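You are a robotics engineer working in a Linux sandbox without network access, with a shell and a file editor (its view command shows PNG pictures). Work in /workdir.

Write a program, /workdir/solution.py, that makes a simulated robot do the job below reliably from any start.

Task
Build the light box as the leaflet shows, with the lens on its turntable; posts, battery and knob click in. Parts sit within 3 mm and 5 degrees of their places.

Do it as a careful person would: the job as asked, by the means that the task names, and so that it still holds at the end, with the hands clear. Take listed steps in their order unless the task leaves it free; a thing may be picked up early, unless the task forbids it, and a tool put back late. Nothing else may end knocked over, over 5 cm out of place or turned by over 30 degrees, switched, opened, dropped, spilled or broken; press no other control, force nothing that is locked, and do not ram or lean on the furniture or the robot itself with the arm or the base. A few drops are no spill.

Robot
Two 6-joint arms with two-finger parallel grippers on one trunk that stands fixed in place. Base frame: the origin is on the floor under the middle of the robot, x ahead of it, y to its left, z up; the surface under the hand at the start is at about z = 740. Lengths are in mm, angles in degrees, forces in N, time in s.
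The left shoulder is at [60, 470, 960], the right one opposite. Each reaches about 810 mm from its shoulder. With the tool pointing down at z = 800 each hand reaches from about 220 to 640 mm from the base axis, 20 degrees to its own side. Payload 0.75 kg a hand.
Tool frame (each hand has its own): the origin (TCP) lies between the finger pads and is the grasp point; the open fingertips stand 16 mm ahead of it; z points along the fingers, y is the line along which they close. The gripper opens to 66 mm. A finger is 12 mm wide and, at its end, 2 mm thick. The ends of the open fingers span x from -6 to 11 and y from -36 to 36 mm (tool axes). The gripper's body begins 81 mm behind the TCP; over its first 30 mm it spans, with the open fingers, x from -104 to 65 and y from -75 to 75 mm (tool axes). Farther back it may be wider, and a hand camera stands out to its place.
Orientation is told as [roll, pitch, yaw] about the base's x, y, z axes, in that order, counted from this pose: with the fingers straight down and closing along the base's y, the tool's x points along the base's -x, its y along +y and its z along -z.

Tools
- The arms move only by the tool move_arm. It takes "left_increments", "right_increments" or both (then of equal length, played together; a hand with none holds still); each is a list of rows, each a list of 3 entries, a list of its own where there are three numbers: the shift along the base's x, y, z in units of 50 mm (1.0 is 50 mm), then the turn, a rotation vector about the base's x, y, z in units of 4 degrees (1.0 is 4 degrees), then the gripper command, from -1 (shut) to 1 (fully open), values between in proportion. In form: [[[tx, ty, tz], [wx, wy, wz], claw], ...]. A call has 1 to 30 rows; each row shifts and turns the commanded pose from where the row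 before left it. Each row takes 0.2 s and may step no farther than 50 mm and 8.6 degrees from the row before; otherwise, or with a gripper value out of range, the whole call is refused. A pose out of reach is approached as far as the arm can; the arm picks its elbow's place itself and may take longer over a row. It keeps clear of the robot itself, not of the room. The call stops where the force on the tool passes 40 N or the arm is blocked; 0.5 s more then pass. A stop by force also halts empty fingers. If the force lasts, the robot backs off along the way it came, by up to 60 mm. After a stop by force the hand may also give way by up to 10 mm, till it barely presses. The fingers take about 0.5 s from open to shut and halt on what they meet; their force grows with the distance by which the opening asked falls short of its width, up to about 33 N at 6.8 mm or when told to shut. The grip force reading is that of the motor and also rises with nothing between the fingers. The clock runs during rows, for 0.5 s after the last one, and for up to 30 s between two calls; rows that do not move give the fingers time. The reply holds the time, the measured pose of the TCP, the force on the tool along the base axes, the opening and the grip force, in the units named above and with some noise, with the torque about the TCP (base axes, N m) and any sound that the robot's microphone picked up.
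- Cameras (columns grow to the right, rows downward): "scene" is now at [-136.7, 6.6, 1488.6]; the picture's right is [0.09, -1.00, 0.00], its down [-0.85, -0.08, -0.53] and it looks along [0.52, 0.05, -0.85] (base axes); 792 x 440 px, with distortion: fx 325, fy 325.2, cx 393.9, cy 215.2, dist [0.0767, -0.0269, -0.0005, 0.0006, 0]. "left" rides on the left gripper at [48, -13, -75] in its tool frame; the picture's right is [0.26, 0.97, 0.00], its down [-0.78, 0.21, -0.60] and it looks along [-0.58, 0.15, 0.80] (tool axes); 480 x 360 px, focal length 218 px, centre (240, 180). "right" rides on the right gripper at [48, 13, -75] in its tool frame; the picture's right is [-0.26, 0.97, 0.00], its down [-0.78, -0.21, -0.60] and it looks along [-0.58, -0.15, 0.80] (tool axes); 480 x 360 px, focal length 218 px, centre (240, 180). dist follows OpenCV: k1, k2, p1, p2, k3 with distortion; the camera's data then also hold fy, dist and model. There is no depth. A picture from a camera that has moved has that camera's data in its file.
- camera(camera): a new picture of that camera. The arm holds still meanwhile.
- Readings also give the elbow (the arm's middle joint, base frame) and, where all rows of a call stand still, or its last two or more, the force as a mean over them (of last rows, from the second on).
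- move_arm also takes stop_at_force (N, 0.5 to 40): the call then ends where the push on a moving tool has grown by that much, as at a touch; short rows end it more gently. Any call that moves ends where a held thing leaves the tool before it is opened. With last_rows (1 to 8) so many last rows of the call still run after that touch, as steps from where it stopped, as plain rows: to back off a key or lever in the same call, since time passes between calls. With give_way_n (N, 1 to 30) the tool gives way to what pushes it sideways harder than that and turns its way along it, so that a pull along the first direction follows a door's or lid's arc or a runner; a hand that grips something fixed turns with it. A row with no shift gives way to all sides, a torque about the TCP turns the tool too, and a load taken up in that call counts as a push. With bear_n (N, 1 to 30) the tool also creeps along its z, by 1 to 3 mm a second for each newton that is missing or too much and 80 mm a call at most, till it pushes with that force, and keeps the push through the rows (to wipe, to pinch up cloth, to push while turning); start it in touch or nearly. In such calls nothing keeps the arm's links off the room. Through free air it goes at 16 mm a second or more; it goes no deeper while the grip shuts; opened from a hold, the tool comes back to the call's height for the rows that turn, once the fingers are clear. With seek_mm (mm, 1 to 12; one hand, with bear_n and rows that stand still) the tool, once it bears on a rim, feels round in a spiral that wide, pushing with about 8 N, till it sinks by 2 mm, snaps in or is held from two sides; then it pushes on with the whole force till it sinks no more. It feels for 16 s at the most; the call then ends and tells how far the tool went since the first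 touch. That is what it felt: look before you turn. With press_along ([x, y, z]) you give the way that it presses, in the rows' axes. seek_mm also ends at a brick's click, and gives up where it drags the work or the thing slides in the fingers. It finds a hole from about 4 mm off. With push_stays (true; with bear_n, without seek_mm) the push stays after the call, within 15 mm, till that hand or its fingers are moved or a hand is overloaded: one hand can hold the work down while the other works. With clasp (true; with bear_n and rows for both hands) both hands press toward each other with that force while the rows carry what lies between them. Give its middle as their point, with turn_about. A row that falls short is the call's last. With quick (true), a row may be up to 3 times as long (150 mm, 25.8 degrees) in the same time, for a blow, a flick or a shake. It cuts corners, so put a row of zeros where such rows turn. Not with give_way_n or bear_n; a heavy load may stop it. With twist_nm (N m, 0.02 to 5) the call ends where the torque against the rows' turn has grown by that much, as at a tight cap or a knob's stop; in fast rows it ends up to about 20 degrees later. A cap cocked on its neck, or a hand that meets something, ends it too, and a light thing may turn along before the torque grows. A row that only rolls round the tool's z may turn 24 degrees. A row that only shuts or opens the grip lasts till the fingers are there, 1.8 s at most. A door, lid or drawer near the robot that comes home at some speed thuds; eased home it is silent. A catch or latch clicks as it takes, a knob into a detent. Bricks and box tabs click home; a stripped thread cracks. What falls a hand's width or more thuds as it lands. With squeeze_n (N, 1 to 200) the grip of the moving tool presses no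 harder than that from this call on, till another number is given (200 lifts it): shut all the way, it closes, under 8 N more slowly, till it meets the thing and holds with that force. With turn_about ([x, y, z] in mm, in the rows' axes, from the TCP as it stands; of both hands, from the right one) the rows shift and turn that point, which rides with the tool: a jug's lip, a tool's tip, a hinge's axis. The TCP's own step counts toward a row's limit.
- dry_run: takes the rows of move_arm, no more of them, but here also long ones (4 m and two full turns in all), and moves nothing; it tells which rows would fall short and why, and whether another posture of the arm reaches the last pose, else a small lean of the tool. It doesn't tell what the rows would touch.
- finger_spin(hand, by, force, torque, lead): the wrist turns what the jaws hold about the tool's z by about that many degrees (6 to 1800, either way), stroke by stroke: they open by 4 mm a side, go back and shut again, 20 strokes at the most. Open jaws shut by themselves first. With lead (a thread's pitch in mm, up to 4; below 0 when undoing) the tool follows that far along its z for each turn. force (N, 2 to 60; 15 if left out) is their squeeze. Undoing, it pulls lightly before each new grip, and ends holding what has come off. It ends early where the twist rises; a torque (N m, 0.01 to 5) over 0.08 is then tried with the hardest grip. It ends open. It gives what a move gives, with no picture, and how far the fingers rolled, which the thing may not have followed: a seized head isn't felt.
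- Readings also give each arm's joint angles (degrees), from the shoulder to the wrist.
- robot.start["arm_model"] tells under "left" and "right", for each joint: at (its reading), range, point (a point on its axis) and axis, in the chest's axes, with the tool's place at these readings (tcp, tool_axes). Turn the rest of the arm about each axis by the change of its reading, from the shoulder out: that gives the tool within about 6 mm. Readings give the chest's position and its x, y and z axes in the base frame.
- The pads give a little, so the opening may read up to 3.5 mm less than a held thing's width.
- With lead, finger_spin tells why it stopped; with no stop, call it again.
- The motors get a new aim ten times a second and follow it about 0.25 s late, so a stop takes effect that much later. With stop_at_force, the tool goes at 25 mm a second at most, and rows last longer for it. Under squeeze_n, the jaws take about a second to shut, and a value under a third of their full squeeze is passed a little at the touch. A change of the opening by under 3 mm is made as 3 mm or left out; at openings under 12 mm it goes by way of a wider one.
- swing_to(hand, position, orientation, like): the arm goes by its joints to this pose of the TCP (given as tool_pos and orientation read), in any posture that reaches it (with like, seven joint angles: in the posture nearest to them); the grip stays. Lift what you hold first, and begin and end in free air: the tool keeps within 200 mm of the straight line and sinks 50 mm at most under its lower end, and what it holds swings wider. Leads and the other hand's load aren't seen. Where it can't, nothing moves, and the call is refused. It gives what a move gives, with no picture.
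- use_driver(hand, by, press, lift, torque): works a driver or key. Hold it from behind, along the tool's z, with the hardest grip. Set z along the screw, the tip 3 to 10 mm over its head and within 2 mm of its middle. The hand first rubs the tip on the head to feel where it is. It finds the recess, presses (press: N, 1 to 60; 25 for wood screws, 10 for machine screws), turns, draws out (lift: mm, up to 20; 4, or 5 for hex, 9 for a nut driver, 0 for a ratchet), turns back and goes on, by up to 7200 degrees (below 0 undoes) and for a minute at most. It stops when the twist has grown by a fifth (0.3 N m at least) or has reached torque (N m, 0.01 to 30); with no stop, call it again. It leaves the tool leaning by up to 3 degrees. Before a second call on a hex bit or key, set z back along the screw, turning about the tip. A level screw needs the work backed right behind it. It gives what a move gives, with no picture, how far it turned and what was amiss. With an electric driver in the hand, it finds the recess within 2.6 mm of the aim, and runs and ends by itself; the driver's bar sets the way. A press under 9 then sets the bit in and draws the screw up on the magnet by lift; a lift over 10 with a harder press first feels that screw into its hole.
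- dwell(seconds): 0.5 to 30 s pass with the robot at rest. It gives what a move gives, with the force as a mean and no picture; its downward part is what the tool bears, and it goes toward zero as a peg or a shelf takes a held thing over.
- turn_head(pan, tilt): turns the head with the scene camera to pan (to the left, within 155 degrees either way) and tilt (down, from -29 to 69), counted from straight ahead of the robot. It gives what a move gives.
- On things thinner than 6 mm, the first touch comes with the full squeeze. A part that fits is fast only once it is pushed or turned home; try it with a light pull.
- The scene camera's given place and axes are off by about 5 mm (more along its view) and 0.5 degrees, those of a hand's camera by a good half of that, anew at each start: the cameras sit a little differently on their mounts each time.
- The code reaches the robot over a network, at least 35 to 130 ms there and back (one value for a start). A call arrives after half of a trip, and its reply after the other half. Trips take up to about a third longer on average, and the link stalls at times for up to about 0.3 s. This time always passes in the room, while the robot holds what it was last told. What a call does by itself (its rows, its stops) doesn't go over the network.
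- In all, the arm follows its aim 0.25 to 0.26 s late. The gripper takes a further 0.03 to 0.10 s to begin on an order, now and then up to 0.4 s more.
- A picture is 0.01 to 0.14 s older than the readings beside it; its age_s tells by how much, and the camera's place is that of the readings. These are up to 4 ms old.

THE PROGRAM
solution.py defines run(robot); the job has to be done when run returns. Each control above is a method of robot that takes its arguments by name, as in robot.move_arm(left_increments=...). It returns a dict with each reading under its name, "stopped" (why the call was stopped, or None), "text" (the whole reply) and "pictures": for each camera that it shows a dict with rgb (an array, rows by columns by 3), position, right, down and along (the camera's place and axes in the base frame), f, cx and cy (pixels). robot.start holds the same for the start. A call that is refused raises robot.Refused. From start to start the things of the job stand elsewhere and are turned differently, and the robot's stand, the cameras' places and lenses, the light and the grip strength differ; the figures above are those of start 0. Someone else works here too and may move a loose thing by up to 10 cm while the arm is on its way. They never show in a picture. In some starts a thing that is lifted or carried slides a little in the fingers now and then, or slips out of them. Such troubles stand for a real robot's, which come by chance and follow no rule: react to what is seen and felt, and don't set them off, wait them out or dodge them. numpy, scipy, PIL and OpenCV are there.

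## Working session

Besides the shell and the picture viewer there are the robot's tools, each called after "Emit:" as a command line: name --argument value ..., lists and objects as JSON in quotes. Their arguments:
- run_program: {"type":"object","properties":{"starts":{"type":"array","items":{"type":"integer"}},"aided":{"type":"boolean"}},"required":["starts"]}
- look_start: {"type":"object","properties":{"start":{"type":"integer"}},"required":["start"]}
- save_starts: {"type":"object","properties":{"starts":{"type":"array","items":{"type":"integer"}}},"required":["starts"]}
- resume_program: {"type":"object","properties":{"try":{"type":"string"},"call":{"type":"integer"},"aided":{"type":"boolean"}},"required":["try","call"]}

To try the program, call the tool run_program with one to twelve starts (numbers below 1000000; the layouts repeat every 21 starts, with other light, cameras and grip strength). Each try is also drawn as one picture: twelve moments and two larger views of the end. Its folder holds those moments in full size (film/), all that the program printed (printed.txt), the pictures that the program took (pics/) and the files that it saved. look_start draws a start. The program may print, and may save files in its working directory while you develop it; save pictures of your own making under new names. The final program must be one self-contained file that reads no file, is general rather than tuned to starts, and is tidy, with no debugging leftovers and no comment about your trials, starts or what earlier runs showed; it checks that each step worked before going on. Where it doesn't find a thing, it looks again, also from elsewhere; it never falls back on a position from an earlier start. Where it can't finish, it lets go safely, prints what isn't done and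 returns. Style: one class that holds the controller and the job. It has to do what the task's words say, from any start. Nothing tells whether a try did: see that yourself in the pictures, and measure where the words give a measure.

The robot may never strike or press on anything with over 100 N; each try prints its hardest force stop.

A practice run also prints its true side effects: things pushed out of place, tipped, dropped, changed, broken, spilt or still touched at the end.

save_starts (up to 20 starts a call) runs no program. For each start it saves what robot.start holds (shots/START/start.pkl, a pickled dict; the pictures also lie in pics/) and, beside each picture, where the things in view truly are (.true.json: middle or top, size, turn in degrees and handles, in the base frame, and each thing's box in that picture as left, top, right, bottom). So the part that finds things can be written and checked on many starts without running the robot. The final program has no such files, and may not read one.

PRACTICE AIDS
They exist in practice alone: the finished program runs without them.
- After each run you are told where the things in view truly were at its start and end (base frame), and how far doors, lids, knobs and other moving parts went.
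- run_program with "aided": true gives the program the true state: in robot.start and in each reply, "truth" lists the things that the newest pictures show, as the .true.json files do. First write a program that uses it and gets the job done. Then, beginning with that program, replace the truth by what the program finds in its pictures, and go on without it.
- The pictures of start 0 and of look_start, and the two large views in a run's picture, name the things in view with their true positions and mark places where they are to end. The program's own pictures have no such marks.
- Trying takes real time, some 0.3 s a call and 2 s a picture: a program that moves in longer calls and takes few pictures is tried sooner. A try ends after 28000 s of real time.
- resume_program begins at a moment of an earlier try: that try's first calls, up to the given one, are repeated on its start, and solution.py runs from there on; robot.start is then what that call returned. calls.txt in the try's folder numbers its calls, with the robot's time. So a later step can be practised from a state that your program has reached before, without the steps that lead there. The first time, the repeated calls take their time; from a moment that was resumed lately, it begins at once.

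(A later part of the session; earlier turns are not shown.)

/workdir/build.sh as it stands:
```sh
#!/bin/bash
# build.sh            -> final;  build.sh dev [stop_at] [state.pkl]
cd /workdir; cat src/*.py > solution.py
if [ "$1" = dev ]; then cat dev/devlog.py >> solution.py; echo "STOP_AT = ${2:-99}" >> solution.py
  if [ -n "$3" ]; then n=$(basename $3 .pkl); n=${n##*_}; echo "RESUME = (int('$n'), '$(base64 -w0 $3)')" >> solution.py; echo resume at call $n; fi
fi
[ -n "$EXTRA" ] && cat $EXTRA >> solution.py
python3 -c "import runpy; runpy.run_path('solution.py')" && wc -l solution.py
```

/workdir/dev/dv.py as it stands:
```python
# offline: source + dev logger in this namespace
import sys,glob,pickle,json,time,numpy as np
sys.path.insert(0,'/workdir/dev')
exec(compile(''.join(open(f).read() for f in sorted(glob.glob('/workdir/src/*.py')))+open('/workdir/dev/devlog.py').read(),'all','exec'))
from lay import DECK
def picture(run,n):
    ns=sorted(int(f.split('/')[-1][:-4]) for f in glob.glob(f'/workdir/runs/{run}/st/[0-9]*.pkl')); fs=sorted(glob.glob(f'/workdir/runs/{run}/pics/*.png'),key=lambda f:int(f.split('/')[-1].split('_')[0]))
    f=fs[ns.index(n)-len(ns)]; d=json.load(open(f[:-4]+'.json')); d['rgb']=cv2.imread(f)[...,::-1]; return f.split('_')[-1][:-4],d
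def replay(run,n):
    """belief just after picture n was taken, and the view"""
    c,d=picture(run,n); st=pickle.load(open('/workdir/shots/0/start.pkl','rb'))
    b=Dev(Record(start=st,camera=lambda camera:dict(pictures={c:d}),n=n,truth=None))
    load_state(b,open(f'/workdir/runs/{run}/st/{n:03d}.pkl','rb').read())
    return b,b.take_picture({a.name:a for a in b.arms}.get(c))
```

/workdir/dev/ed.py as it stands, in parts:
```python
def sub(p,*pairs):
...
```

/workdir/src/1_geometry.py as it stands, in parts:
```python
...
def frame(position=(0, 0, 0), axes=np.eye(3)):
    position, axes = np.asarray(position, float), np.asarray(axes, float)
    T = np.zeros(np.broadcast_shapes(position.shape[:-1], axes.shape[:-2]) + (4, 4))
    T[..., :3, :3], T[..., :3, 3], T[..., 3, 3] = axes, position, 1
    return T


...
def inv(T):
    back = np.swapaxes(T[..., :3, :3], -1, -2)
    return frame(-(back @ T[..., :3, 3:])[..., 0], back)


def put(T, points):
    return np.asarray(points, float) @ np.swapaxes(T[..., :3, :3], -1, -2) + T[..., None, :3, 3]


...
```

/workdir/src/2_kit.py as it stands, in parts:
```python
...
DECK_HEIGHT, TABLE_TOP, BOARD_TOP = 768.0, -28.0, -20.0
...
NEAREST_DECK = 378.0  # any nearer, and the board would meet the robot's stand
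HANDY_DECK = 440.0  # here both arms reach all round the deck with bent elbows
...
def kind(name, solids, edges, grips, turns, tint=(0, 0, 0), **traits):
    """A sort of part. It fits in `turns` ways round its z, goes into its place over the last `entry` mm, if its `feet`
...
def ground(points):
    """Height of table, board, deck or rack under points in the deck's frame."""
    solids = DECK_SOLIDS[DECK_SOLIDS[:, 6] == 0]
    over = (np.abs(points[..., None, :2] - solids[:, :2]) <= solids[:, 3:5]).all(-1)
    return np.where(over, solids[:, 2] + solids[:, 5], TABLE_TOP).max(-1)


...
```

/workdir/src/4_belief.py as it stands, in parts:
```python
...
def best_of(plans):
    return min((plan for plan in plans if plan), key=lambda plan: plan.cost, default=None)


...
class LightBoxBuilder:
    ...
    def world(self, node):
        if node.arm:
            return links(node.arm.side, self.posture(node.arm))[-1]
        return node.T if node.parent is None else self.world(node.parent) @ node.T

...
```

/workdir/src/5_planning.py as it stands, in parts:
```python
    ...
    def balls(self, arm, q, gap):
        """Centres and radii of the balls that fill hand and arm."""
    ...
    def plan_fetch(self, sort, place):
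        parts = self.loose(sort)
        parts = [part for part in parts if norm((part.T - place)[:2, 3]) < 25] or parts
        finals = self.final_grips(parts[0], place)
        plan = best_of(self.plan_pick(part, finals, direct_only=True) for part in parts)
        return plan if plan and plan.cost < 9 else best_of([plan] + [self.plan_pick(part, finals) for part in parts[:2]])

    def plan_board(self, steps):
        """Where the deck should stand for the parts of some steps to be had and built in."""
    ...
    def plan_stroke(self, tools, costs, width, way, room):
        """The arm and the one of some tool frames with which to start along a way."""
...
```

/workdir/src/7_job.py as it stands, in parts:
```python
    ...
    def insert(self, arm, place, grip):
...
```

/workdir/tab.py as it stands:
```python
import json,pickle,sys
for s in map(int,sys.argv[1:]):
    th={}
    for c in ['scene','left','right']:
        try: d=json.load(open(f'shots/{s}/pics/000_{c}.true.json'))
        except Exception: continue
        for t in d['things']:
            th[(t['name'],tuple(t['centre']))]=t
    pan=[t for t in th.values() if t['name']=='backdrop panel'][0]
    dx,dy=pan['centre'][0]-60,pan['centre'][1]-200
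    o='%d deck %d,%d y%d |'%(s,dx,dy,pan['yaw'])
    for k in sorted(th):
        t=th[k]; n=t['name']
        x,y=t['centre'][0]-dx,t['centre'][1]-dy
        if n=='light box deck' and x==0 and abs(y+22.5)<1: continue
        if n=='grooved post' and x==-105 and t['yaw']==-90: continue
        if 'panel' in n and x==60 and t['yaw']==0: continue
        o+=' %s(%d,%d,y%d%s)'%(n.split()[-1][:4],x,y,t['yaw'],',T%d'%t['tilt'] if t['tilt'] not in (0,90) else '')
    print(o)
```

```bash
cd /workdir && sed -n 1,290p src/7_*.py
```

```text
    # ------------------------------------------------------------ finding

    def survey(self):
        """Finds the deck and the parts, and learns the errors of arms and cameras."""
        for arm in self.arms:
            self.follow(arm, PARKED[None])
        self.find_deck()
        self.table = self.deck.T
        self.take_stock()
        for arm in self.arms:
            self.park(self.other(arm))
            self.calibrate(arm)

    def find_deck(self):
        """Finds the bright square of the deck with the head, wherever it stands."""
        poses = each(frame(grid(np.arange(320, 660, 6), np.arange(-300, 240, 6), [DECK_HEIGHT])), spin(Z, np.arange(-9, 10, 3)))
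        border = rim(-110, 110, -110, 110, 0, step=30)
        before, cov = self.deck.T, self.cov.copy()
        for pan, tilt in ((0, 45), (10, 52), (-10, 40)):
            self.robot.turn_head(pan=pan, tilt=tilt)
            view = self.take_picture()
            brightness = cv2.GaussianBlur(view.image.mean(2), (0, 0), 1)
            inside, outside = (sample(brightness, project(view, put(inv(self.world(self.head)) @ poses, border[:, :3] + by * border[:, 9:12])))
                               for by in (-7, 7))
            self.deck.T = poses[(np.clip(inside - outside, -20, 14) + inside / 25).mean(1).argmax()]
            self.doubt(self.deck, [8, 8, 1.5, 0.05, 0.05, 2], anew=True)
            if self.fit(view, self.deck, 0.6):
                return
        self.deck.T, self.cov = before, cov
        raise RuntimeError("the deck is not to be seen")

    def calibrate(self, arm):
        """Looks at the deck and the fingers from several sides."""
        sides, good = [], 0
        for nearest in (230, 200, 170, 170, 200, 230):
            spot = self.viewpoint(arm, put(self.deck.T, DECK_EDGES[::6, :3] + Z), unlike=sides, nearest=nearest, margin=50)
            self.travel(arm, spot.q)
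            sides.append(spot.along)
            view = self.take_picture(arm)
            self.fit(view, arm.tool)
            self.mask_fingers(view)
            good += self.fit(view, self.deck, 0.6) > 0
            if good == 3:
                return
        raise RuntimeError(f"the {arm.name} camera doesn't see the deck")

    def loose(self, sort):
        return [part for part in self.parts if part.kind is sort and part.place is None]

    def built(self, place):
        return next((part for part in self.parts if part.place is place), None)

    def forget(self, part):
        self.parts = [other for other in self.parts if other is not part]

    def spot(self, view, sort, spots=WORK_AREA):
        """Adds a part of a sort where a view shows one."""
        T, merit = self.detect(view, sort, spots) if sort.colour else (None, 0)
        if merit < 0.3:
            return None
        T, uneven = settled(sort, T)
        part = self.new_part(sort, T, FIXED)
        self.doubt_rest(part, 4, 8, uneven)
        return part

    def doubt_rest(self, part, far, turn, uneven):
        tilt = 7 if uneven else 0.3
        about = inv(part.T) @ frame(put(part.T, [part.kind.middle])[0])
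        lean = tilt * min(1, 40 / part.solids[0, 3:5].max())
        self.doubt(part, [far, far, 3 if uneven else 0.4, lean, lean, turn if len(part.kind.turns) < 9 else 0.1], about, anew=True)

    def take_stock(self):
        """Looks over the whole table with the head."""
        self.park(*[arm for arm in self.arms if arm.load is None])
        view = self.look()
        for sort in (LENS, BAR, BATTERY, KNOB, RAIL, TURNTABLE):
            for _ in range(sum(other is sort for other, _ in STEPS) - sum(part.kind is sort for part in self.parts)):
                self.spot(view, sort)

    def inspect(self, points, *bodies, arms=None, sides=None, **wishes):
        """Has a free hand look at points from the best place for it, unlike the sides seen so far. Gives the view, if any."""
        sides = [] if sides is None else sides
        for _ in range(3):
            spot = best_of(self.viewpoint(arm, points, unlike=sides, **wishes) for arm in arms or self.arms if arm.load is None)
            if spot is None:
                return None
            sides.append(spot.along)
            if (path := self.way_to(spot.arm, spot.q, (22, 14))) is not None:
                self.follow(spot.arm, path[1:])
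                self.set_gap(spot.arm, WIDEST)
                return self.look(spot.arm, *bodies)
        return None

    def outline(self, part):
        points = skin(part.solids[:1] + [0, 0, 0, 1.5, 1.5, 0, 0], 12)
        points = put(self.world(part), points[self.random.permutation(len(points))[:60]])
        return points[distance(points, self.room(part)) > -2] + 1.5 * Z

    def search(self, sort):
        """Looks for a missing part with the head, then from near by."""
        self.take_stock()
        for x, y in SEARCH_PLACES:
            if self.loose(sort):
                return
            patch = grid(x + np.arange(-60, 61, 30), y + np.arange(-60, 61, 30), [0])
            patch[:, 2] = ground(patch) + 10
            if view := self.inspect(put(self.deck.T, patch), nearest=170):
                self.spot(view, sort, WORK_AREA[norm(WORK_AREA - [x, y]) < 220])
        if not self.loose(sort):
            raise RuntimeError(f"the {sort.name} is not to be found")

    def examine(self, part):
        """Measures a loose part from near by, from up to three sides, or gives it up as lost."""
        sort, sides = part.kind, []
        for _ in range(3):
            view = self.inspect(self.outline(part), sides=sides, nearest=110 + part.solids[0, 3:6].max() / 2)
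            if view is None:
                break
            if sort.colour:
                was = put(part.T, [sort.middle])[0, :2]
                self.forget(part)
                part = (self.spot(view, sort, was + grid(*[np.arange(-24, 25, 1.5)] * 2))
                        or self.spot(view, sort, was + grid(*[np.arange(-120, 121, 3)] * 2)))
                if part is None:
                    return
            if self.fit(view, part):
                if sort is BATTERY:
                    self.turn_battery(view, part)
                part.sure = bool(self.fit(view, part))
            if part.sure:
                return
        self.forget(part)

    def find(self, sort):
        """Makes sure of the loose parts of a sort."""
        for _ in range(3):
            if not self.loose(sort):
                self.search(sort)
            for part in self.loose(sort):
                if not part.sure:
                    self.examine(part)
            if self.loose(sort) and all(part.sure for part in self.loose(sort)):
                return
        raise RuntimeError(f"the {sort.name} can't be made out")

    # ------------------------------------------------------------ handling

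    def holds(self, arm):
        return arm.gap > max(arm.width - 4.5, 0.6)

    def close_on(self, arm, part, grip, width):
        """Closes a hand on a resting or held part."""
        def tool(back):
            return self.world(part) @ grip @ shift(z=-back)

        if part.parent is self.deck:
            self.make_way(arm, [tool(0), tool(STAND_OFF), shift(z=part.kind.rise) @ tool(0)])
        self.set_gap(arm, opening(width))
        self.travel(arm, self.solve(arm, tool(STAND_OFF)))
        part.sure = False
        if not self.look(arm, part).met[0] and part.parent is self.deck and part.place is None:
            raise RuntimeError(f"the {part.name} is not where it was")
        heading = tool(0)[:3, 2]
        self.slide(arm, tool(32), 0.8)
        self.settle(arm, tool(24), heading, [PAD], (opening(width) - width) / 4)
        if self.slide(arm, tool(0), trust=0) @ heading > 4:
            self.slide(arm, tool(STAND_OFF), trust=0)
            raise RuntimeError(f"the fingers met something on their way to the {part.name}")
        arm.width = width
        self.set_gap(arm, 0)
        if not self.holds(arm) or arm.gap > width + 2:
            self.let_go(arm)
            raise RuntimeError(f"the fingers did not close on the {part.name}")
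        part.sure = True

    def grasp(self, arm, part, grip, width):
        self.close_on(arm, part, grip, width)
        about = self.world(arm.tool) @ frame(PAD)
        seat = untwist(inv(about) @ self.world(part) @ grip @ frame(PAD)) * [1, 0, 1, 0, 1, 0]
        part.parent, part.T = arm.tool, frame(PAD) @ twist(seat) @ frame(-PAD) @ inv(grip)
        self.hang(part, arm.tool, [1.2, 0.3, 1.2, 0.6, 2, 0.6], about)
        arm.load = part

    def let_go(self, arm):
        """Opens a hand and draws it back along its fingers."""
        self.ease(arm)
        self.set_gap(arm, opening(arm.width))
        arm.load = None
        self.slide(arm, self.aimed(arm) @ shift(z=-STAND_OFF))

    def put_down(self, arm, spread):
        part = arm.load
        self.hang(part, self.deck, spread, frame(self.world(part)[:3, 3]))
        self.let_go(arm)

    def check_load(self, arm, *watchers):
        """Measures how the load sits in the fingers."""
        part = arm.load
        if not self.holds(arm):
            raise RuntimeError(f"the {part.name} has slipped out")
        self.doubt(part, SLIDE, inv(part.T) @ frame(PAD))
        for watcher in watchers or [arm]:
            self.look(watcher, part)

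    def pick(self, plan):
        arm, part = plan.arm, plan.part
        part.origin = part.T
        self.grasp(arm, part, plan.grip, plan.width)
        self.slide(arm, shift(z=part.kind.rise) @ self.aimed(arm))
        self.check_load(arm)

    def hand_over(self, arm, plan):
        part = arm.load
        self.travel(arm, self.solve(arm, plan.pose @ inv(part.T)))
        self.check_load(arm)
        self.grasp(plan.taker, part, plan.grip, plan.width)
        self.let_go(arm)
        self.check_load(plan.taker)

    def set_down(self, arm, pose):
        def tool(height):
            return shift(z=height) @ pose @ inv(part.T)

        part = arm.load
        self.make_way(arm, [tool(30), tool(0), tool(0) @ shift(z=-STAND_OFF)])
        self.travel(arm, self.solve(arm, tool(max(30, part.kind.rise))))
        self.check_load(arm)
        self.slide(arm, tool(8))
        self.slide(arm, tool(-1.5), trust=0)
        self.put_down(arm, [2, 2, 1, 2, 2, 3])
        part.sure = bool(self.look(arm, part).met[0])

    # ------------------------------------------------------------ the work board

    def move_board(self, goal):
        """Slides the loose work board over the table till the deck's middle is at a goal."""
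        for _ in range(4):
            way = np.r_[goal - self.deck.T[:2, 3], 0]
            if norm(way) < 15:
                return
            framed = any(part.kind is POST and part.place is not None for part in self.parts)
            if framed and way[0] < 12:
                return
            before = self.deck.T
            (self.push_board if framed else self.draw_board)(way)
            for part in self.parts:
                if part.place is None and part.kind.colour:
                    part.sure = False
                    if put(part.T, part.kind.balls[:, :3])[:, 2].min() < BOARD_TOP + 1:
                        self.forget(part)
            self.take_stock()
            if norm((self.deck.T - before)[:2, 3]) < 3:
                break
        raise RuntimeError("the work board does not slide")

    def shove(self, arm, way, force, free=0):
        """Goes along a way with a force. The board goes along once the hand has gone the free part of it."""
        start = self.world(arm.tool)
        try:
            self.follow(arm, self.straight(arm, frame(way + free * unit(way)) @ self.aimed(arm)), 0, force)
        finally:
            gone = (self.world(arm.tool) - start)[:3, 3] * [1, 1, 0]
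            self.deck.T = frame(max(norm(gone) - free, 0) * unit(gone)) @ self.deck.T
            self.doubt(self.deck, [3, 3, 0.1, 0.02, 0.02, 1.5])

    def draw_board(self, way):
        """Moves the board by the turntable, which sits on its pin."""
        part = self.built(STEPS[0][1])
        tools = each(self.world(part) @ TURNTABLE.turns, TURNTABLE.grips)
        plan = self.plan_stroke(tools, np.resize(TURNTABLE.costs, len(tools)), 58, way, self.room(part))
        if plan is None:
            raise RuntimeError("no hand can draw the work board")
        self.make_way(plan.arm, [plan.tool, frame(way) @ plan.tool])
        self.close_on(plan.arm, part, inv(self.world(part)) @ plan.tool, 58)
        try:
            self.shove(plan.arm, way, 8 * unit(way) - 7 * Z, 1)
        finally:
            self.let_go(plan.arm)
        self.look(plan.arm, part)

    def push_board(self, way):
        """Moves the board away by fingertips at the deck's near side."""
        middle = put(self.deck.T, [BOARD_MIDDLE])[0]
        point = middle - unit(way) * (BOARD_MIDDLE[0] + 120) / (unit(way) @ self.deck.T[:3, 0]) - 11 * Z
        plan = self.plan_touch(point, 0, way, unit([0.5, 0, -1]))
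        self.bring_tips(plan, 0, self.deck)
        self.slide(plan.arm, plan.tool, 0.5)
        self.shove(plan.arm, way, 6 * unit(way), 8)
        self.ease(plan.arm)
        self.slide(plan.arm, shift(-15, 0, 25) @ self.aimed(plan.arm))
```

```bash
cd /workdir && sed -n 290,530p src/7_*.py; cat dev/devlog.py
```

```text
        self.slide(plan.arm, shift(-15, 0, 25) @ self.aimed(plan.arm))

    def bring_tips(self, plan, gap, body):
        """Brings the fingertips over the place of a planned touch on a body, and corrects the plan by a look."""
        relative = inv(self.world(body)) @ plan.tool
        self.make_way(plan.arm, [plan.tool, shift(z=30) @ plan.tool])
        self.set_gap(plan.arm, gap)
        self.travel(plan.arm, self.solve(plan.arm, shift(z=20) @ plan.tool))
        self.look(plan.arm, *[body] * (body is not self.deck))
        plan.tool = self.world(body) @ relative
        self.slide(plan.arm, shift(z=12) @ plan.tool, 0.8)

    def arrange_board(self, sort):
        """Brings the board to where a step is within easy reach."""
        goal = np.minimum(self.table[:2, 3], [HANDY_DECK, np.inf])
        if sort is KNOB or sort is BATTERY:
            steps = [(sort, place) for sort, place in STEPS[2:4] if not self.built(place)]
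            for sort, _ in steps:
                self.find(sort)
            goal = self.plan_board(steps)
        self.move_board(goal)

    # ------------------------------------------------------------ building in

    def watch(self, arm, tools, sides):
        """Has the other hand look at where a load is about to go in."""
        part = arm.load
        under = [other for other in self.parts if other.place is not None and other.kind is part.kind.under]
        self.inspect(put(self.world(part), part.kind.sights), *under, part, arms=[self.other(arm)], sides=sides,
                     others=self.sweep(arm, tools), nearest=part.kind.nearest)

    def lower(self, arm, place, tool):
        """Takes a load down into its place, pushing where it sticks. Tells whether it went all the way."""
        def height():
            return (put(inv(self.deck.T @ place) @ self.world(part), sort.feet) - sort.feet)[:, 2].max()

        part, sort, force = arm.load, arm.load.kind, 0
        for _ in range(24):
            before = height()
            if before < (4 if sort.clicks else 2):
                return True
            goal = max(before - np.clip(sort.entry - before, 4.5, 40), 0)
            if force:
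                self.bear_down(arm, tool(before), force)
            else:
                self.creep(arm, tool(goal), -Z, put(part.T, sort.feet), 0)
                arm.aim = arm.read
            if len(sort.feet) > 1 and before > sort.entry - 6:
                self.check_load(arm, self.other(arm))
            force = 0 if height() < (before - 1.2 if force else goal + 1.8 + (before - goal) / 10) else force + 6
            if force > sort.shove + 6 * (before < sort.entry - 4):
                break
        return False

    def press(self, arm, tool, forces):
        """Pushes down, harder each time, till there is a click."""
        for force in forces:
            if self.clicked or self.bear_down(arm, tool, force) or self.world(arm.tool)[2, 3] < tool[2, 3] - 7:
                break
        self.doubt(self.deck, [0.7, 0.7, 0.01, 0.01, 0.01, 0.2])

    def press_top(self, part):
        """Presses a part home with the fingertips; they stand on both sides of a post's pin."""
        gap, top = (10 if part.kind is POST else 0), 2 * part.kind.middle
        plan = self.plan_touch(put(self.world(part), [top])[0] + 14 * Z, gap, -14 * Z, -Z)
        plan.tool = shift(z=-14) @ plan.tool
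        self.bring_tips(plan, gap, part)
        self.settle(plan.arm, shift(z=6) @ plan.tool, -Z, [TIP], 1.2)
        self.creep(plan.arm, plan.tool, -Z, [TIP], 0)
        self.press(plan.arm, plan.tool, (14, 26, 34, 40, 48))
        self.ease(plan.arm)
        self.slide(plan.arm, shift(z=30) @ self.aimed(plan.arm))

    def insert(self, arm, place, grip):
        part, sort, watcher = arm.load, arm.load.kind, self.other(arm)
        turn = min(sort.turns, key=lambda turn: norm(untwist(inv(self.deck.T @ place @ turn @ inv(part.T)) @ grip)))

        def tool(height):
            return shift(z=height) @ self.deck.T @ place @ turn @ inv(part.T)

        hover = sort.entry + 14
        tools = [tool(hover), tool(hover / 2), tool(0), tool(0) @ shift(z=-STAND_OFF)]
        self.make_way(arm, tools)
        self.travel(arm, self.solve(arm, tool(hover)))
        self.check_load(arm)
        self.clicked, sides = False, [unit(self.world(part)[:3, 3] - self.world(arm.camera)[:3, 3])]
        for attempt in range(8):
            for views in range(3):
                if self.uncertainty(part) > sort.play / 3 or views == attempt % 2 == 0:
                    self.watch(arm, tools, sides)
            self.slide(arm, tool(sort.entry + 9), 0.8)
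            self.look(watcher, part)
            self.settle(arm, tool(sort.entry + 3.5), -Z, put(part.T, sort.feet), sort.play / 2)
            if self.lower(arm, place, tool):
                break
            self.ease(arm)
            self.slide(arm, tool(hover), 0.5)
            self.doubt(self.deck, [0.7, 0.7, 0.01, 0.01, 0.01, 0.15])
            self.check_load(arm, arm, watcher)
        else:
            raise RuntimeError(f"the {sort.name} does not go in")
        if sort.clicks:
            self.press(arm, tool(1), (14, 22, 29))
        else:
            self.creep(arm, tool(-1.5), -Z, put(part.T, sort.feet), 0)
        self.put_down(arm, [1.5, 1.5, 1.5, 1, 1, 1.5])
        if part.T[2, 3] < place[2, 3] - 2:
            part.T = place @ turn

    def miss(self, part, place):
        """How far a part lies from a place: on the level, upward, and turned. And the place's like turn for it."""
        sort = part.kind
        errors = untwist(frame(-sort.middle) @ inv(place @ sort.turns) @ part.T @ frame(sort.middle))
        best = norm(errors[:, 3:]).argmin()
        error = errors[best]
        return np.array([norm(error[:2]), error[2], norm(error[3:5] if len(sort.turns) > 9 else error[3:])]), place @ sort.turns[best]

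    def measure(self, part):
        """Fits a part from where the hands stand, else from a better place."""
        part.sure = any([self.look(arm, part).met[0] for arm in self.arms])
        if not part.sure and (view := self.inspect(self.outline(part), part, nearest=part.kind.nearest)):
            part.sure = bool(view.met[0])

    def confirm(self, part, place):
        """Books a part that was let go as built in, if it is; one that has not clicked yet is pressed home first."""
        self.measure(part)
        if part.kind.clicks and not self.clicked and part.sure and (self.miss(part, place)[0] < [3, 7, 6]).all():
            self.press_top(part)
            self.doubt(part, [0.3, 0.3, 1.5, 0.3, 0.3, 0.3])
            self.measure(part)
        miss, exact = self.miss(part, place)
        if part.kind.clicks and (self.clicked or part.sure and (miss < [2, 0.8, 3]).all()):
            part.T, part.fast = exact, True
            self.doubt(part, [0.2, 0.2, 0.2, 0.1, 0.1, 0.3], anew=True)
        elif part.kind.clicks or not part.sure or (miss > [2.4, 2.2, 4]).any():
            raise RuntimeError(f"the {part.name} is not home")
        part.place = place

    def build_in(self, sort, place):
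        """One step of the leaflet."""
        for _ in range(5):
            arm = next((arm for arm in self.arms if arm.load), None)
            if arm is None:
                self.find(sort)
                plan = self.plan_fetch(sort, place)
                if plan is None:
                    raise RuntimeError(f"the {sort.name} is out of reach")
                self.pick(plan)
                arm = plan.arm
            part, grip = arm.load, inv(arm.load.T)
            cost, tool = self.access(arm, sort, self.deck.T @ place, grip[None], arm.width, sort.entry + 14,
                                     self.room(part), leeway=2)
            if cost[0] < 12:
                self.insert(arm, place, tool[0])
                return self.confirm(part, place)
            plan = self.plan_change(arm, part, grip, arm.width, self.final_grips(part, place))
            if plan is None:
                break
            if plan.taker:
                self.hand_over(arm, plan)
            else:
                self.set_down(arm, plan.pose)
        raise RuntimeError(f"no way to take the {sort.name} as it must go in")

    def step(self, sort, place):
        if not any(arm.load for arm in self.arms) and sort is not TURNTABLE and sort is not LENS:
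            self.arrange_board(sort)
        self.build_in(sort, place)

    def recover(self):
        """After trouble: finds out what the hands still hold, and gets empty ones clear."""
        for arm in self.arms:
            self.rest(arm)
            part = arm.load
            if part and part.parent is arm.tool and not self.holds(arm):
                self.hang(part, self.deck, FIXED, frame())
                part.T, part.sure, arm.load = part.origin, False, None
                self.doubt(part, [3, 3, 3, 2, 2, 4], anew=True)
            elif part and part.parent is not arm.tool:
                self.let_go(arm)

    def persist(self, action, *arguments, tries=5):
        """Tries an action till it works. Tells whether it did."""
        for attempt in range(tries):
            try:
                if attempt:
                    self.recover()
                action(*arguments)
                return True
            except (RuntimeError, self.robot.Refused) as trouble:
                print(f"Trouble: {trouble}.")
        return False

    def review(self):
        """Looks over the finished work and strikes off what has come out of place."""
        def astray(part):
            return (self.miss(part, part.place)[0] > [3, 3, 5]).any()

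        lying, sides, seen = [part for part in self.parts if part.place is not None and not part.fast], [], False
        for part in lying:
            self.doubt(part, [1, 1, 1, 0.5, 0.5, 0.5])
        for _ in range(2):
            view = self.inspect(put(self.deck.T, grid([-95, 0, 95], [-85, 0, 85], [80, 170])), *lying, sides=sides, nearest=240)
            seen = seen | (np.array(view.met if view else [0] * len(lying)) > 0)
        for part, found in zip(lying, seen):
            if astray(part) or not found:
                part.T = self.miss(part, part.place)[1]
                self.doubt(part, [2, 2, 2, 1, 1, 1], anew=True)
                view = self.inspect(self.outline(part), part, nearest=part.kind.nearest)
                if view and view.met[0] and astray(part):
                    part.place = None

    def empty_hands(self):
        self.recover()
        for arm in self.arms:
            if arm.load:
                self.set_down(arm, self.deck.T @ arm.load.origin)

    def build(self):
        if self.persist(self.survey, tries=2):
            for _ in range(2):
                if not all(self.built(place) or self.persist(self.step, sort, place) for sort, place in STEPS):
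                    break
                self.persist(self.review, tries=2)
                if all(self.built(place) for _, place in STEPS):
                    break
            self.persist(self.empty_hands, tries=2)
            self.persist(self.move_board, self.table[:2, 3], tries=3)
            self.persist(self.park, *self.arms, tries=2)
        undone = [sort.name for sort, place in STEPS if not self.built(place)]
        print("Not done: " + ", ".join(undone) + "." if undone else "The light box is built.")


def run(robot):
    LightBoxBuilder(robot).build()


# ======== DEV ========
import sys, pickle, io, time, os, base64, zlib, traceback
KINDS = dict(TURNTABLE=TURNTABLE, LENS=LENS, KNOB=KNOB, BATTERY=BATTERY, POST=POST, BACKDROP=BACKDROP, DIFFUSER=DIFFUSER, RAIL=RAIL, BAR=BAR)
SHARED = dict(KINDS, DE=DECK_EDGES, DS=DECK_SOLIDS)
for _k, _v in KINDS.items(): SHARED[_k + 'e'] = _v.edges; SHARED[_k + 's'] = _v.solids
for _i, (_s, _p) in enumerate(STEPS): SHARED['place%d' % _i] = _p
def dump_state(b):
    ids = {id(v): k for k, v in SHARED.items()}
    f = io.BytesIO(); p = pickle.Pickler(f); p.persistent_id = lambda o: ids.get(id(o))
    p.dump({k: v for k, v in vars(b).items() if k != 'robot'}); return zlib.compress(f.getvalue(), 1)
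def load_state(b, data):
    u = pickle.Unpickler(io.BytesIO(zlib.decompress(data))); u.persistent_load = SHARED.get; vars(b).update(u.load())
def fm(v, n=1): return '[' + ' '.join('%.*f' % (n, x) for x in np.ravel(v)) + ']'
TRUE_NAMES = {'turntable': 'turntable', 'lens': 'red ringed lens', 'knob': 'dimmer knob', 'battery': 'lamp battery', 'post': 'grooved post', 'backdrop': 'backdrop panel', 'diffuser': 'diffuser panel', 'rail': 'top rail', 'light bar': 'light bar'}
class Spy:
    def __init__(s, r, n=0): s.r, s.n, s.start, s.t, s.truth, s.Refused = r, n, r.start, 0, None, r.Refused
    def __getattr__(s, name):
        def call(**k):
            out = getattr(s.r, name)(**k); s.n += 1; s.t = out.get('t', s.t); s.last = out
            if name == 'camera': s.truth = out.get('truth')
            else: s.reply = out
            if out.get('stopped') or out.get('heard'): log('!!', str(out.get('stopped') or '')[:110], out.get('heard') or '')
            if time.time() - T0 > 60 * MINUTES or s.n > 1100: log('GUARD'); raise SystemExit
            return out
        return call
T0 = time.time(); MINUTES = 95; OUT = None; SPY = None; DEPTH = [0]
def log(*a):
    if OUT: print('%4d %5.0f' % (SPY.n, SPY.t), ' ' * DEPTH[0], *a, file=OUT, flush=True)
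    else: print(*a)
def overlay(view):
    im = cv2.resize((255 * (np.clip(view.image, 0, 255) / 255)**0.7).astype(np.uint8)[..., ::-1], None, fx=2, fy=2, interpolation=cv2.INTER_CUBIC)
    im = np.ascontiguousarray(im)
    edge = cv2.morphologyEx(cv2.resize(view.free, None, fx=2, fy=2, interpolation=cv2.INTER_NEAREST), cv2.MORPH_GRADIENT, np.ones((2, 2))) > 0
    im[edge] = (255, 120, 0)
    for pix, col in getattr(view, 'dots', []):
        for p in pix: cv2.circle(im, tuple(np.round((p + .5) * 2 - .5).astype(int).tolist()), 1, col, -1)
    return im[::-1, ::-1] if view.arm else im
class Dev(LightBoxBuilder):
    def take_picture(s, arm=None):
        view = super().take_picture(arm); view.n = s.robot.n; view.dots = []
        if OUT: open('st/%03d.pkl' % view.n, 'wb').write(dump_state(s))
        return view
    def match(s, view, body, T, cov):
        m = super().match(view, body, T, cov); m.T, m.prior = T, cov; MATCHES.append(m); return m
    def fit(s, view, body, *a):
        MATCHES.clear(); met = super().fit(view, body, *a); m = next((m for m in MATCHES if m.met == met), MATCHES[0])
        if m.met:
            e = s.edges_in_view(view, body, m.T @ twist(m.step)); chi = m.step @ np.linalg.solve(m.prior, m.step)
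            view.dots.append((project(view, put(m.T @ twist(m.step), e[:, :3])), (0, 255, 0) if met else (0, 0, 255)))
            if OUT: cv2.imwrite('ov/%03d.jpg' % view.n, overlay(view))
            t = ''
            if s.robot.truth and body.name in TRUE_NAMES:
                c = put(s.world(body), [body.kind.middle])[0]; T = [x for x in s.robot.truth if x['name'] == TRUE_NAMES[body.name]]
                D = [x for x in s.robot.truth if x['name'] == 'light box deck']
                if D: s.bias = put(inv(s.deck.T), [[0, 0, 0]])[0] * 0; s.true_deck = frame(D[0]['centre']) @ spin(Z, D[0]['yaw']) @ shift(0, 22.5, 4)
                if T and hasattr(s, 'true_deck'):
                    c = put(s.true_deck @ inv(s.deck.T), [c])[0] - [0, 0, 6.75 * (body.kind is TURNTABLE)]
                    x = min(T, key=lambda x: norm(x['centre'] - c)); t = 'err' + fm(c - x['centre']) + ' t%s' % x.get('tilt')
            log('fit', view.camera.name, body.name, 'n%d met%.2f%s%s chi%.0f' % (len(e), m.met, '' if met else ' REJECT', ' BOLD(%.2f)' % MATCHES[0].met if m is not MATCHES[0] else '', chi), fm(m.step), 'sd' + fm(np.sqrt(np.diag(m.cov)), 2), t)
        elif body is not s.deck: log('fit', view.camera.name, body.name, 'UNSEEN')
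        return met
    def send(s, arm, orders):
        before = arm.order, arm.read; out = super().send(arm, orders)
        if OUT: pickle.dump((s.robot.n, s.robot.t, arm.side, before, np.array(orders), arm.read, s.robot.reply[arm.name + '_contact_force'], arm.load and arm.load.name, sys._getframe(1).f_code.co_name, sys._getframe(2).f_code.co_name), open('moves.pkl', 'ab'))
        return out
    def creep(s, arm, T, heading, points, trust):
        super().creep(arm, T, heading, points, trust)
        log('creep', arm.name, 'err', fm(put(s.world(arm.tool), points) - put(T, points)), 'F', fm(s.robot.reply[arm.name + '_contact_force'], 0), s.where(arm))
    def shove(s, arm, way, force, free=0):
        T = s.world(arm.tool); super().shove(arm, way, force, free)
        log('shove', fm(way), 'gone', fm((s.world(arm.tool) - T)[:3, 3]), 'F', fm(s.robot.reply[arm.name + '_contact_force'], 0))
    def plan_board(s, steps):
        t = time.process_time(); g = super().plan_board(steps); log('plan_board', fm(g), 'cpu%.0f' % (time.process_time() - t)); return g
    def detect(s, view, sort, spots):
        T, m = super().detect(view, sort, spots)
        log('detect', sort.name, '%.2f' % m, '' if T is None else fm(put(T, [sort.middle])) + ' yaw%.0f' % (np.arctan2(T[1, 0], T[0, 0]) / RAD)); return T, m
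    def slide(s, arm, T, trust=1.0):
        e = super().slide(arm, T, trust); r = s.robot.reply
        log('slide', arm.name, fm(T[:3, 3]), 'short', fm(e), 'F', fm(r[arm.name + '_contact_force'], 0), 'gap', arm.gap, s.where(arm)); return e
    def where(s, arm):
        if not arm.load: return ''
        return 'feet' + fm(put(inv(s.deck.T) @ s.world(arm.load), arm.load.kind.feet))
    def way_to(s, arm, goal, margins):
        p = super().way_to(arm, goal, margins); log('way', arm.name, 'PARK' if goal is PARKED else fm(goal, 0), None if p is None else len(p)); return p
    def set_gap(s, arm, gap):
        n = s.robot.n; super().set_gap(arm, gap)
        if s.robot.n > n: log('gap', arm.name, gap, '->', arm.gap)
    def bear_down(s, arm, T, force):
        out = super().bear_down(arm, T, force); r = s.robot.reply
        log('bear', force, s.where(arm), 'F', fm(r[arm.name + '_contact_force'], 0), 'gap', arm.gap)
        return out
    def uncertainty(s, part):
        u = super().uncertainty(part)
        if getattr(s, 'told', None) != u: log('uncertainty %.2f' % u)
        s.told = u; return u
    def turn_battery(s, view, part):
        T = part.T; super().turn_battery(view, part); log('battery turn', fm(untwist(inv(T) @ part.T)[3:], 0), 'top yaw %.0f' % (np.arctan2(part.T[1, 2], part.T[0, 2]) / RAD), [x['yaw'] for x in s.robot.truth or [] if 'batt' in x['name']])
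    def measure(s, part):
        super().measure(part); place = min((p for k, p in STEPS if k is part.kind), key=lambda p: norm((p - part.T)[:3, 3]))
        log('MEASURED', part.name, fm(s.miss(part, place)[0]), 'sure', part.sure, 'clicked', s.clicked)
    def persist(s, action, *a, **k):
        ok = super().persist(action, *a, **k)
        if not ok: log('## GAVE UP', getattr(action, '__name__', ''))
        if not ok and action == s.step and any(a[0] is x for x in (KNOB, BATTERY, LENS, BACKDROP, DIFFUSER, BAR)) and GO_ON:
            s.persist(s.empty_hands, tries=2); s.skipped = getattr(s, 'skipped', []) + [a[1]]; return not any(arm.load for arm in s.arms)
        return ok
    def survey(s):
        if RESUME: return
        super().survey()
        for a in s.arms: log('calib', a.name, fm(a.offset), fm(untwist(a.flange.T)), fm(untwist(inv(camera_mount(a.side)) @ a.camera.T), 2))
        log('deck', fm(untwist(s.deck.T)))
    def step(s, sort, place):
        if any(p is place for p in getattr(s, 'skipped', [])): return
        k = [p is place for _, p in STEPS].index(True)
        if k >= STOP_AT: raise SystemExit
        if k not in ONLY.get(tuple(s.robot.start['left_tool_pos']), [k]): return
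        log('=====', k, sort.name, 'deck', fm(untwist(s.deck.T)))
        if OUT: open('st/step%02d_%03d.pkl' % (k, s.robot.n), 'wb').write(dump_state(s))
        return super().step(sort, place)
def traced(name):
    f = getattr(Dev, name)
    def g(s, *a, **k):
        d = []
        for x in a:
            if isinstance(x, Record):
                d.append(getattr(x, 'name', ''))
                if hasattr(x, 'cost'): d.append('cost%.1f' % x.cost)
                if hasattr(x, 'grip'): d.append('pad' + fm(put(x.grip, [PAD]), 0) + ' way' + fm(x.grip[:3, 2], 2))
            elif name.endswith('board'): d.append(fm(x))
        log('>', name, *d); DEPTH[0] += 1
        try: return f(s, *a, **k)
        except RuntimeError as e:
            if not hasattr(e, 'told'): e.told = 1; log('## TROUBLE', e)
            raise
        finally: DEPTH[0] -= 1
    setattr(Dev, name, g)
for _n in 'calibrate take_stock search examine pick hand_over set_down draw_board push_board press_top insert review recover empty_hands'.split():
    if hasattr(Dev, _n): traced(_n)
MATCHES = []; GO_ON = True; RESUME = None; STOP_AT = 99; ONLY = {}
def run(robot):
    global OUT, SPY
    os.makedirs('st', exist_ok=True); os.makedirs('ov', exist_ok=True)
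    OUT = open('out.txt', 'w'); globals()['print'] = lambda *a, file=None, **k: __import__('builtins').print(*a, file=file or OUT, flush=True); SPY = Spy(robot); b = Dev(SPY)
    if RESUME: SPY.n = RESUME[0]; load_state(b, base64.b64decode(RESUME[1]))
    try: b.build()
    except SystemExit: pass
    except Exception: log('EXC', traceback.format_exc())
    log('END'); open('st/end_%03d.pkl' % SPY.n, 'wb').write(dump_state(b))
```

```bash
cd /workdir && cat dev/ed.py && cat dev/sim.py && cat lg.sh && python3 tab.py 8 9 11 20 2>/dev/null || (cd dev; python3 tab.py 8 9 11 20)
```

```text
def sub(p,*pairs):
    p='/workdir/src/'+[f for f in __import__('os').listdir('/workdir/src') if f.startswith(str(p))][0] if isinstance(p,int) else p
    s=open(p).read()
    for a,b in pairs:
        if isinstance(a,tuple):
            assert s.count(a[0])==1,(p,a,s.count(a[0])); i=s.index(a[0]); j=s.index(a[1],i+1) if a[1] else len(s); s=s[:i]+b+s[j:]
        else:
            assert s.count(a)==1,(p,a,s.count(a)); s=s.replace(a,b)
    open(p,'w').write(s)
"""kinematic dry run of the whole job: sim.py layouts..."""
from dv import *
import dv, mock
K={'turntable':TURNTABLE,'red ringed lens':LENS,'dimmer knob':KNOB,'lamp battery':BATTERY,'top rail':RAIL,'light bar':BAR}
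class Fake:
    class Refused(Exception): pass
    def __init__(s,n):
        s.start=pickle.load(open(f'/workdir/shots/{n}/start.pkl','rb')); s.n=0; s.t=0; s.truth=None; s.reply=dict(s.start); s.b=None
    def turn_head(s,**k): pass
    def move_arm(s,**k):
        (name,rows),=k.items(); name=name.split('_')[0]; arm=[a for a in s.b.arms if a.name==name][0]
        assert len(rows)<=30
        for by,turn,claw in rows: assert norm(np.array(by))<=1 and norm(np.array(turn))*4<=8.6,(by,turn)
        s.n+=1; s.t+=.2*len(rows)+.6; s.pending=arm,claw
        return dict(s.reply,stopped=None)
class Sim(Dev):
    def take_readings(s,reply):
        if not hasattr(s.robot,'pending'): return super().take_readings(reply)
    def send(s,arm,orders):
        if sys._getframe(1).f_code.co_name=='bear_down': s.clicked=True
        LightBoxBuilder.send(s,arm,orders); arm.read=arm.aim.copy(); arm.gap=max((arm.claw+1)*33,arm.width-.6 if arm.claw==-1 and sys._getframe(3).f_code.co_name!='bring_tips' else 0)
    def find_deck(s): s.deck.T=shift(*DECK[s.n%21],768)
    def take_picture(s,arm=None): s.robot.t+=.1; s.robot.pics+=1; return Record(arm=arm)
    def mask_fingers(s,view):
        if hasattr(view,'free'): super().mask_fingers(view)
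    def fit(s,view,body,*a): s.cov[body.at]*=.2; s.cov[:,body.at]*=.2; return .9
    def uncertainty(s,part): return .4
    def turn_battery(s,v,p): pass
    def forget(s,part): super().forget(part); s.hid.append(part)
    def spot(s,view,sort,spots=WORK_AREA):
        c=[p for p in s.hid if p.kind is sort and norm(spots-put(p.T,[sort.middle])[0,:2]).min()<5]
        if not c: return None
        s.hid=[p for p in s.hid if p is not c[0]]; return s.new_part(sort,c[0].T,FIXED)
    def shove(s,arm,way,force,free=0):
        before=s.deck.T; super().shove(arm,way,force,free)
        for p in s.hid+s.parts:
            if put(p.T,[p.kind.middle])[0,0]>200 or put(p.T,[p.kind.middle])[0,1]<-400: p.T=inv(s.deck.T)@before@p.T
def go(n):
    r=Fake(n); r.pics=0; b=Sim(r); r.b=b; b.n=n; b.hid=[]; lines=[]
    dv.log=lambda *a: lines.append('%4d %5.0f '%(r.n,r.t)+' '*DEPTH[0]+' '.join(map(str,a))); dv.print=dv.log
    for t in mock.truths(n):
        k=K.get(t['name'])
        if k:
            T=shift(t['centre'][0]-DECK[n%21][0],t['centre'][1]-DECK[n%21][1],0)@spin(Z,t['yaw']+(90 if k is RAIL else -90 if k is BATTERY else 0))@k.rests[0]@frame(-k.middle)
            b.hid.append(Record(kind=k,T=settled(k,T)[0]))
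    if not any(p.kind is KNOB for p in b.hid): b.hid.append(Record(kind=KNOB,T=shift(150,-170,-20)))
    t=time.time()
    try: b.build()
    except Exception: lines.append('EXC '+traceback.format_exc())
    open(f'/tmp/sim{n}.txt','w').write('\n'.join(lines)+'\n')
    import re
    o=''
    for l in lines:
        w=l.split()
        if '=====' in l: o+=' |'+w[3]
        elif '> pick' in l: o+=' '+w[4][4:].split('.')[0]
        elif '> insert' in l: o+=w[4][0]
        elif '> hand_over' in l: o+='H'
        elif '> set_down' in l: o+='S'
        elif '_board' in l and '>' in l: o+=' '+w[3][:4]+re.sub(r'\.\d','',w[4]+','+w[5])
        elif '##' in l or 'EXC' in l: o+=' '+l[10:].strip()[-400:]
    sys.stdout.write(f'{n} t{r.t:.0f} calls{r.n} pics{r.pics} cpu{time.time()-t:.0f}{o} {lines[-1][10:40]}\n'); sys.stdout.flush()
if __name__=='__main__':
    for a in sys.argv[1:]: go(int(a))
#!/bin/bash
# lg.sh run from to [egrep -v pattern] : compact log
awk -v a=$2 -v b=$3 '$1>=a && $1<=b' runs/$1/out.txt | grep -vE "${4:-^$}" | sed -E 's/ +/ /g; s/^ //; s/ sd\[[^]]*\]//; s/-0\.0\b/0/g; s/\b0\.0\b/0/g; s/right/R/g; s/left/L/g; s/ gap [0-9.]+ / /' | cut -c1-${W:-150}
8 deck 440,-115 y0 | knob(193,224,y-116) batt(145,-40,y-106) bar(60,-310,y0) bar(72,-368,y-1) boar(20,0,y-90) lens(-96,-364,y72) rail(60,-255,y-90) rail(60,-205,y-90) turn(-138,-218,y-37)
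9 deck 490,-65 y0 | knob(179,256,y117) batt(77,155,y178) bar(-4,-415,y-33) bar(60,-310,y0) lens(-105,-285,y0) rail(60,-255,y-90) rail(60,-205,y-90) turn(-177,-143,y-89,T14)
11 deck 490,-65 y0 | knob(217,-237,y-64) batt(155,-64,y6) bar(60,-365,y0) bar(60,-310,y0) lens(-105,-300,y-90) rail(60,-255,y-90) rail(60,-205,y-90) turn(-167,-180,y173,T23)
20 deck 490,-165 y0 | knob(211,-228,y42,T26) batt(138,128,y-154) bar(60,-365,y0) bar(60,-310,y0) lens(-95,-373,y-149) rail(60,-255,y-90) rail(147,-119,y-180) turn(-170,-133,y131,T19)
```

```bash
cd /workdir/dev && cat > /tmp/e1.py <<'EOF'
import sys; sys.path.insert(0,'/workdir/dev')
from ed import sub
sub(5,("[:min(150, np.isfinite(costs).sum())]\n        poses, costs = poses[open_][keep]","[:min(3600 // len(sort.turns), np.isfinite(costs).sum())]\n        poses, costs = poses[open_][keep]"),
(("    def plan_board(self, steps):","    def plan_stroke("),'''    def plan_board(self, steps):
        """Where the deck should stand for the parts of some steps to be had and built in."""
        deck, plans = self.deck.T, []
        aside = [(part, self.world(part)) for part in self.parts if self.on_table(part)]

        def suppose(T):
            self.deck.T = T
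            for part, there in aside:
                part.T = inv(T) @ there

        x, y = deck[:2, 3]
        for goal in [(min(x, HANDY_DECK), y), (min(x, NEAREST_DECK + 25), y), (NEAREST_DECK, y),
                     (NEAREST_DECK, min(y + 40, LEFTMOST_DECK)), (NEAREST_DECK, min(y + 90, LEFTMOST_DECK))]:
            if any(plan.cost < 9 * len(steps) for plan in plans):
                break
            suppose(frame(np.r_[goal, deck[2, 3]], deck[:3, :3]))
            fetches = [self.plan_fetch(sort, place) for sort, place in steps]
            plans.append(Record(goal=np.array(goal), cost=2 * len(plans) + sum(fetch.cost if fetch else 100 for fetch in fetches)))
        suppose(deck)
        return best_of(plans).goal

'''))
sub(2,("HANDY_DECK = 440.0","LEFTMOST_DECK = 40.0\nHANDY_DECK = 440.0"))
sub(7,("""                    if put(part.T, part.kind.balls[:, :3])[:, 2].min() < BOARD_TOP + 1:
""","""                    if self.on_table(part):
"""),
("    def forget(self, part):",'''    def on_table(self, part):
        """Whether a part lies beside the work board, wholly or in part."""
        return part.parent is self.deck and (ground(put(part.T, part.kind.balls[:, :3])) == TABLE_TOP).any()

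    def forget(self, part):'''))
EOF
python3 /tmp/e1.py && cd .. && ./build.sh dev && cd dev && export OMP_NUM_THREADS=1 OPENBLAS_NUM_THREADS=1 && (python3 sim.py 0 1 2 3 4 5 6 7 8 9 10 > /tmp/a.txt & python3 sim.py 11 12 13 14 15 16 17 18 19 20 > /tmp/b.txt; wait; cat /tmp/a.txt /tmp/b.txt)
```

```text
2022 solution.py
0 t814 calls376 pics157 cpu21 |0 1r |1 0r |2 draw[-62,40 2r |3 14Hr |4 draw[62,-40 1r |5 1l |6 1l |7 1l |8 4l |9 6Hr |10 1l |11 7r |12 2r |13 3r |14 2r  The light box is built.
1 t843 calls384 pics159 cpu27 |0 1l |1 1r |2 draw[-112,40 3l |3 8Hl |4 draw[62,-40 1r |5 1l |6 1l |7 1l |8 4l |9 6Hr |10 1l |11 7r |12 2r |13 3r |14 2r push[50,-0  The light box is built.
2 t886 calls401 pics163 cpu22 |0 1r |1 0r |2 draw[-112,0 4r |3 draw[0,40 6Hr |4 draw[62,-40 1r |5 1r |6 1l |7 1l |8 5l |9 7Hr |10 1l |11 4r |12 2r |13 3r |14 2r push[50,0  The light box is built.
3 t877 calls421 pics172 cpu30 |0 1r |1 0r |2 draw[-50,0 2r |3 30S 30S 29S 30S 5r |4 1r |5 1r |6 1r |7 1l |8 7Hr |9 7Hr |10 2l |11 3r |12 2r |13 2r |14 2r push[50,-0  The light box is built.
4 t867 calls384 pics159 cpu19 |0 1l |1 1r |2 draw[-112,0 2r |3 10Hr |4 draw[62,0 1r |5 1l |6 1l |7 1l |8 3l |9 5l |10 0l |11 10Hl |12 2r |13 5r |14 2r push[50,0  The light box is built.
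5 t743 calls342 pics146 cpu13 |0 1r |1 1r |2 3l |3 3r |4 1r |5 1l |6 1l |7 1l |8 3l |9 5l |10 0l |11 9Hl |12 2r |13 5r |14 2r  The light box is built.
6 t850 calls401 pics166 cpu47 |0 1r |1 0r |2 draw[-50,0 4r |3 draw[-62,40 ## TROUBLE no free way for the left arm |3 draw[-62,40 ## TROUBLE no free way for the left arm |3 draw[-62,40 ## TROUBLE no free way for the left arm |3 draw[-62,40 6Hr |4 draw[62,-40 1r |5 1r |6 1r |7 1l |8 7Hr |9 7Hr |10 2l |11 3r |12 2r |13 2r |14 2r push[50,-0  The light box is built.
7 t827 calls373 pics156 cpu17 |0 1r |1 1r |2 draw[-162,0 5l |3 3r |4 draw[62,-0 1r |5 1l |6 1l |7 1l |8 4l |9 6Hr |10 1l |11 7r |12 2r |13 3r |14 2r push[100,0  The light box is built.
8 t807 calls386 pics161 cpu19 |0 0r |1 0r |2 draw[-62,90 7S 2r |3 5r |4 draw[62,-90 1r |5 1r |6 1r |7 1l |8 7Hr |9 7Hr |10 2l |11 3r |12 2r |13 2r |14 2r  The light box is built.
9 t903 calls405 pics163 cpu28 |0 1r |1 0r |2 draw[-112,40 7S 2r |3 13Hr |4 draw[62,-40 1r |5 1r |6 1l |7 1l |8 5l |9 7Hr |10 1l |11 4r |12 2r |13 2r |14 2r push[50,-0  The light box is built.
10 t776 calls360 pics153 cpu15 |0 1r |1 0r |2 draw[-100,0 2r |3 7r |4 1r |5 1r |6 1l |7 1l |8 5l |9 7Hr |10 1l |11 4r |12 2r |13 3r |14 2r push[100,-0  The light box is built.
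11 t854 calls394 pics163 cpu24 |0 1r |1 0r |2 draw[-50,0 3r |3 draw[-62,90 9Hl |4 draw[62,-90 1r |5 1r |6 1l |7 1l |8 5l |9 7Hr |10 1l |11 4r |12 2r |13 3r |14 2r push[50,-0  The light box is built.
12 t733 calls350 pics149 cpu13 |0 0r |1 0r |2 2r |3 3r |4 1r |5 1r |6 1r |7 1l |8 7Hr |9 7Hr |10 2l |11 3r |12 3r |13 2r |14 2r  The light box is built.
13 t840 calls386 pics159 cpu20 |0 1r |1 0r |2 draw[-112,90 3l |3 5Hr |4 draw[62,-90 1r |5 1r |6 1l |7 1l |8 5l |9 7Hr |10 1l |11 4r |12 2r |13 3r |14 2r push[50,0  The light box is built.
14 t888 calls410 pics167 cpu20 |0 1r |1 1r |2 draw[-100,0 6S 2r |3 draw[-37,0 6Hr |4 draw[37,-0 1r |5 1l |6 1l |7 1l |8 4l |9 6Hr |10 1l |11 7r |12 2r |13 3r |14 2r push[100,0  The light box is built.
15 t837 calls375 pics156 cpu15 |0 1r |1 0r |2 draw[-112,0 7r |3 3r |4 draw[62,0 1r |5 1r |6 1l |7 1l |8 5l |9 7Hr |10 1l |11 4r |12 2r |13 3r |14 2r push[50,0  The light box is built.
16 t875 calls394 pics163 cpu23 |0 1r |1 1r |2 draw[-100,0 6l |3 draw[-62,40 9Hl |4 draw[62,-40 1r |5 1l |6 1l |7 1l |8 4l |9 6Hr |10 1l |11 7r |12 2r |13 3r |14 2r push[100,0  The light box is built.
17 t723 calls348 pics150 cpu25 |0 0r |1 0r |2 4r |3 29S 4r |4 1r |5 1r |6 1r |7 1l |8 3r |9 7Hr |10 4l |11 2r |12 2r |13 2r |14 2r  The light box is built.
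18 t810 calls376 pics157 cpu16 |0 1r |1 0r |2 draw[-62,0 3r |3 7Hr |4 draw[62,-0 1r |5 1l |6 1l |7 1l |8 4l |9 6Hr |10 1l |11 7r |12 2r |13 3r |14 2r  The light box is built.
19 t776 calls358 pics152 cpu55 |0 2r |1 1r |2 draw[-100,0 |2 |2 |2 |2 ## GAVE UP step |3 9S 3r |4 1r |5 1r |6 1l |7 1l |8 5l |9 7Hr |10 1l |11 4r |12 2r |13 3r |14 2r push[100,0  Not done: knob.
20 t782 calls360 pics153 cpu15 |0 1r |1 0r |2 draw[-50,0 3r |3 3r |4 1r |5 1r |6 1r |7 1l |8 3r |9 7Hr |10 4l |11 2r |12 2r |13 2r |14 2r push[50,0  The light box is built.
```

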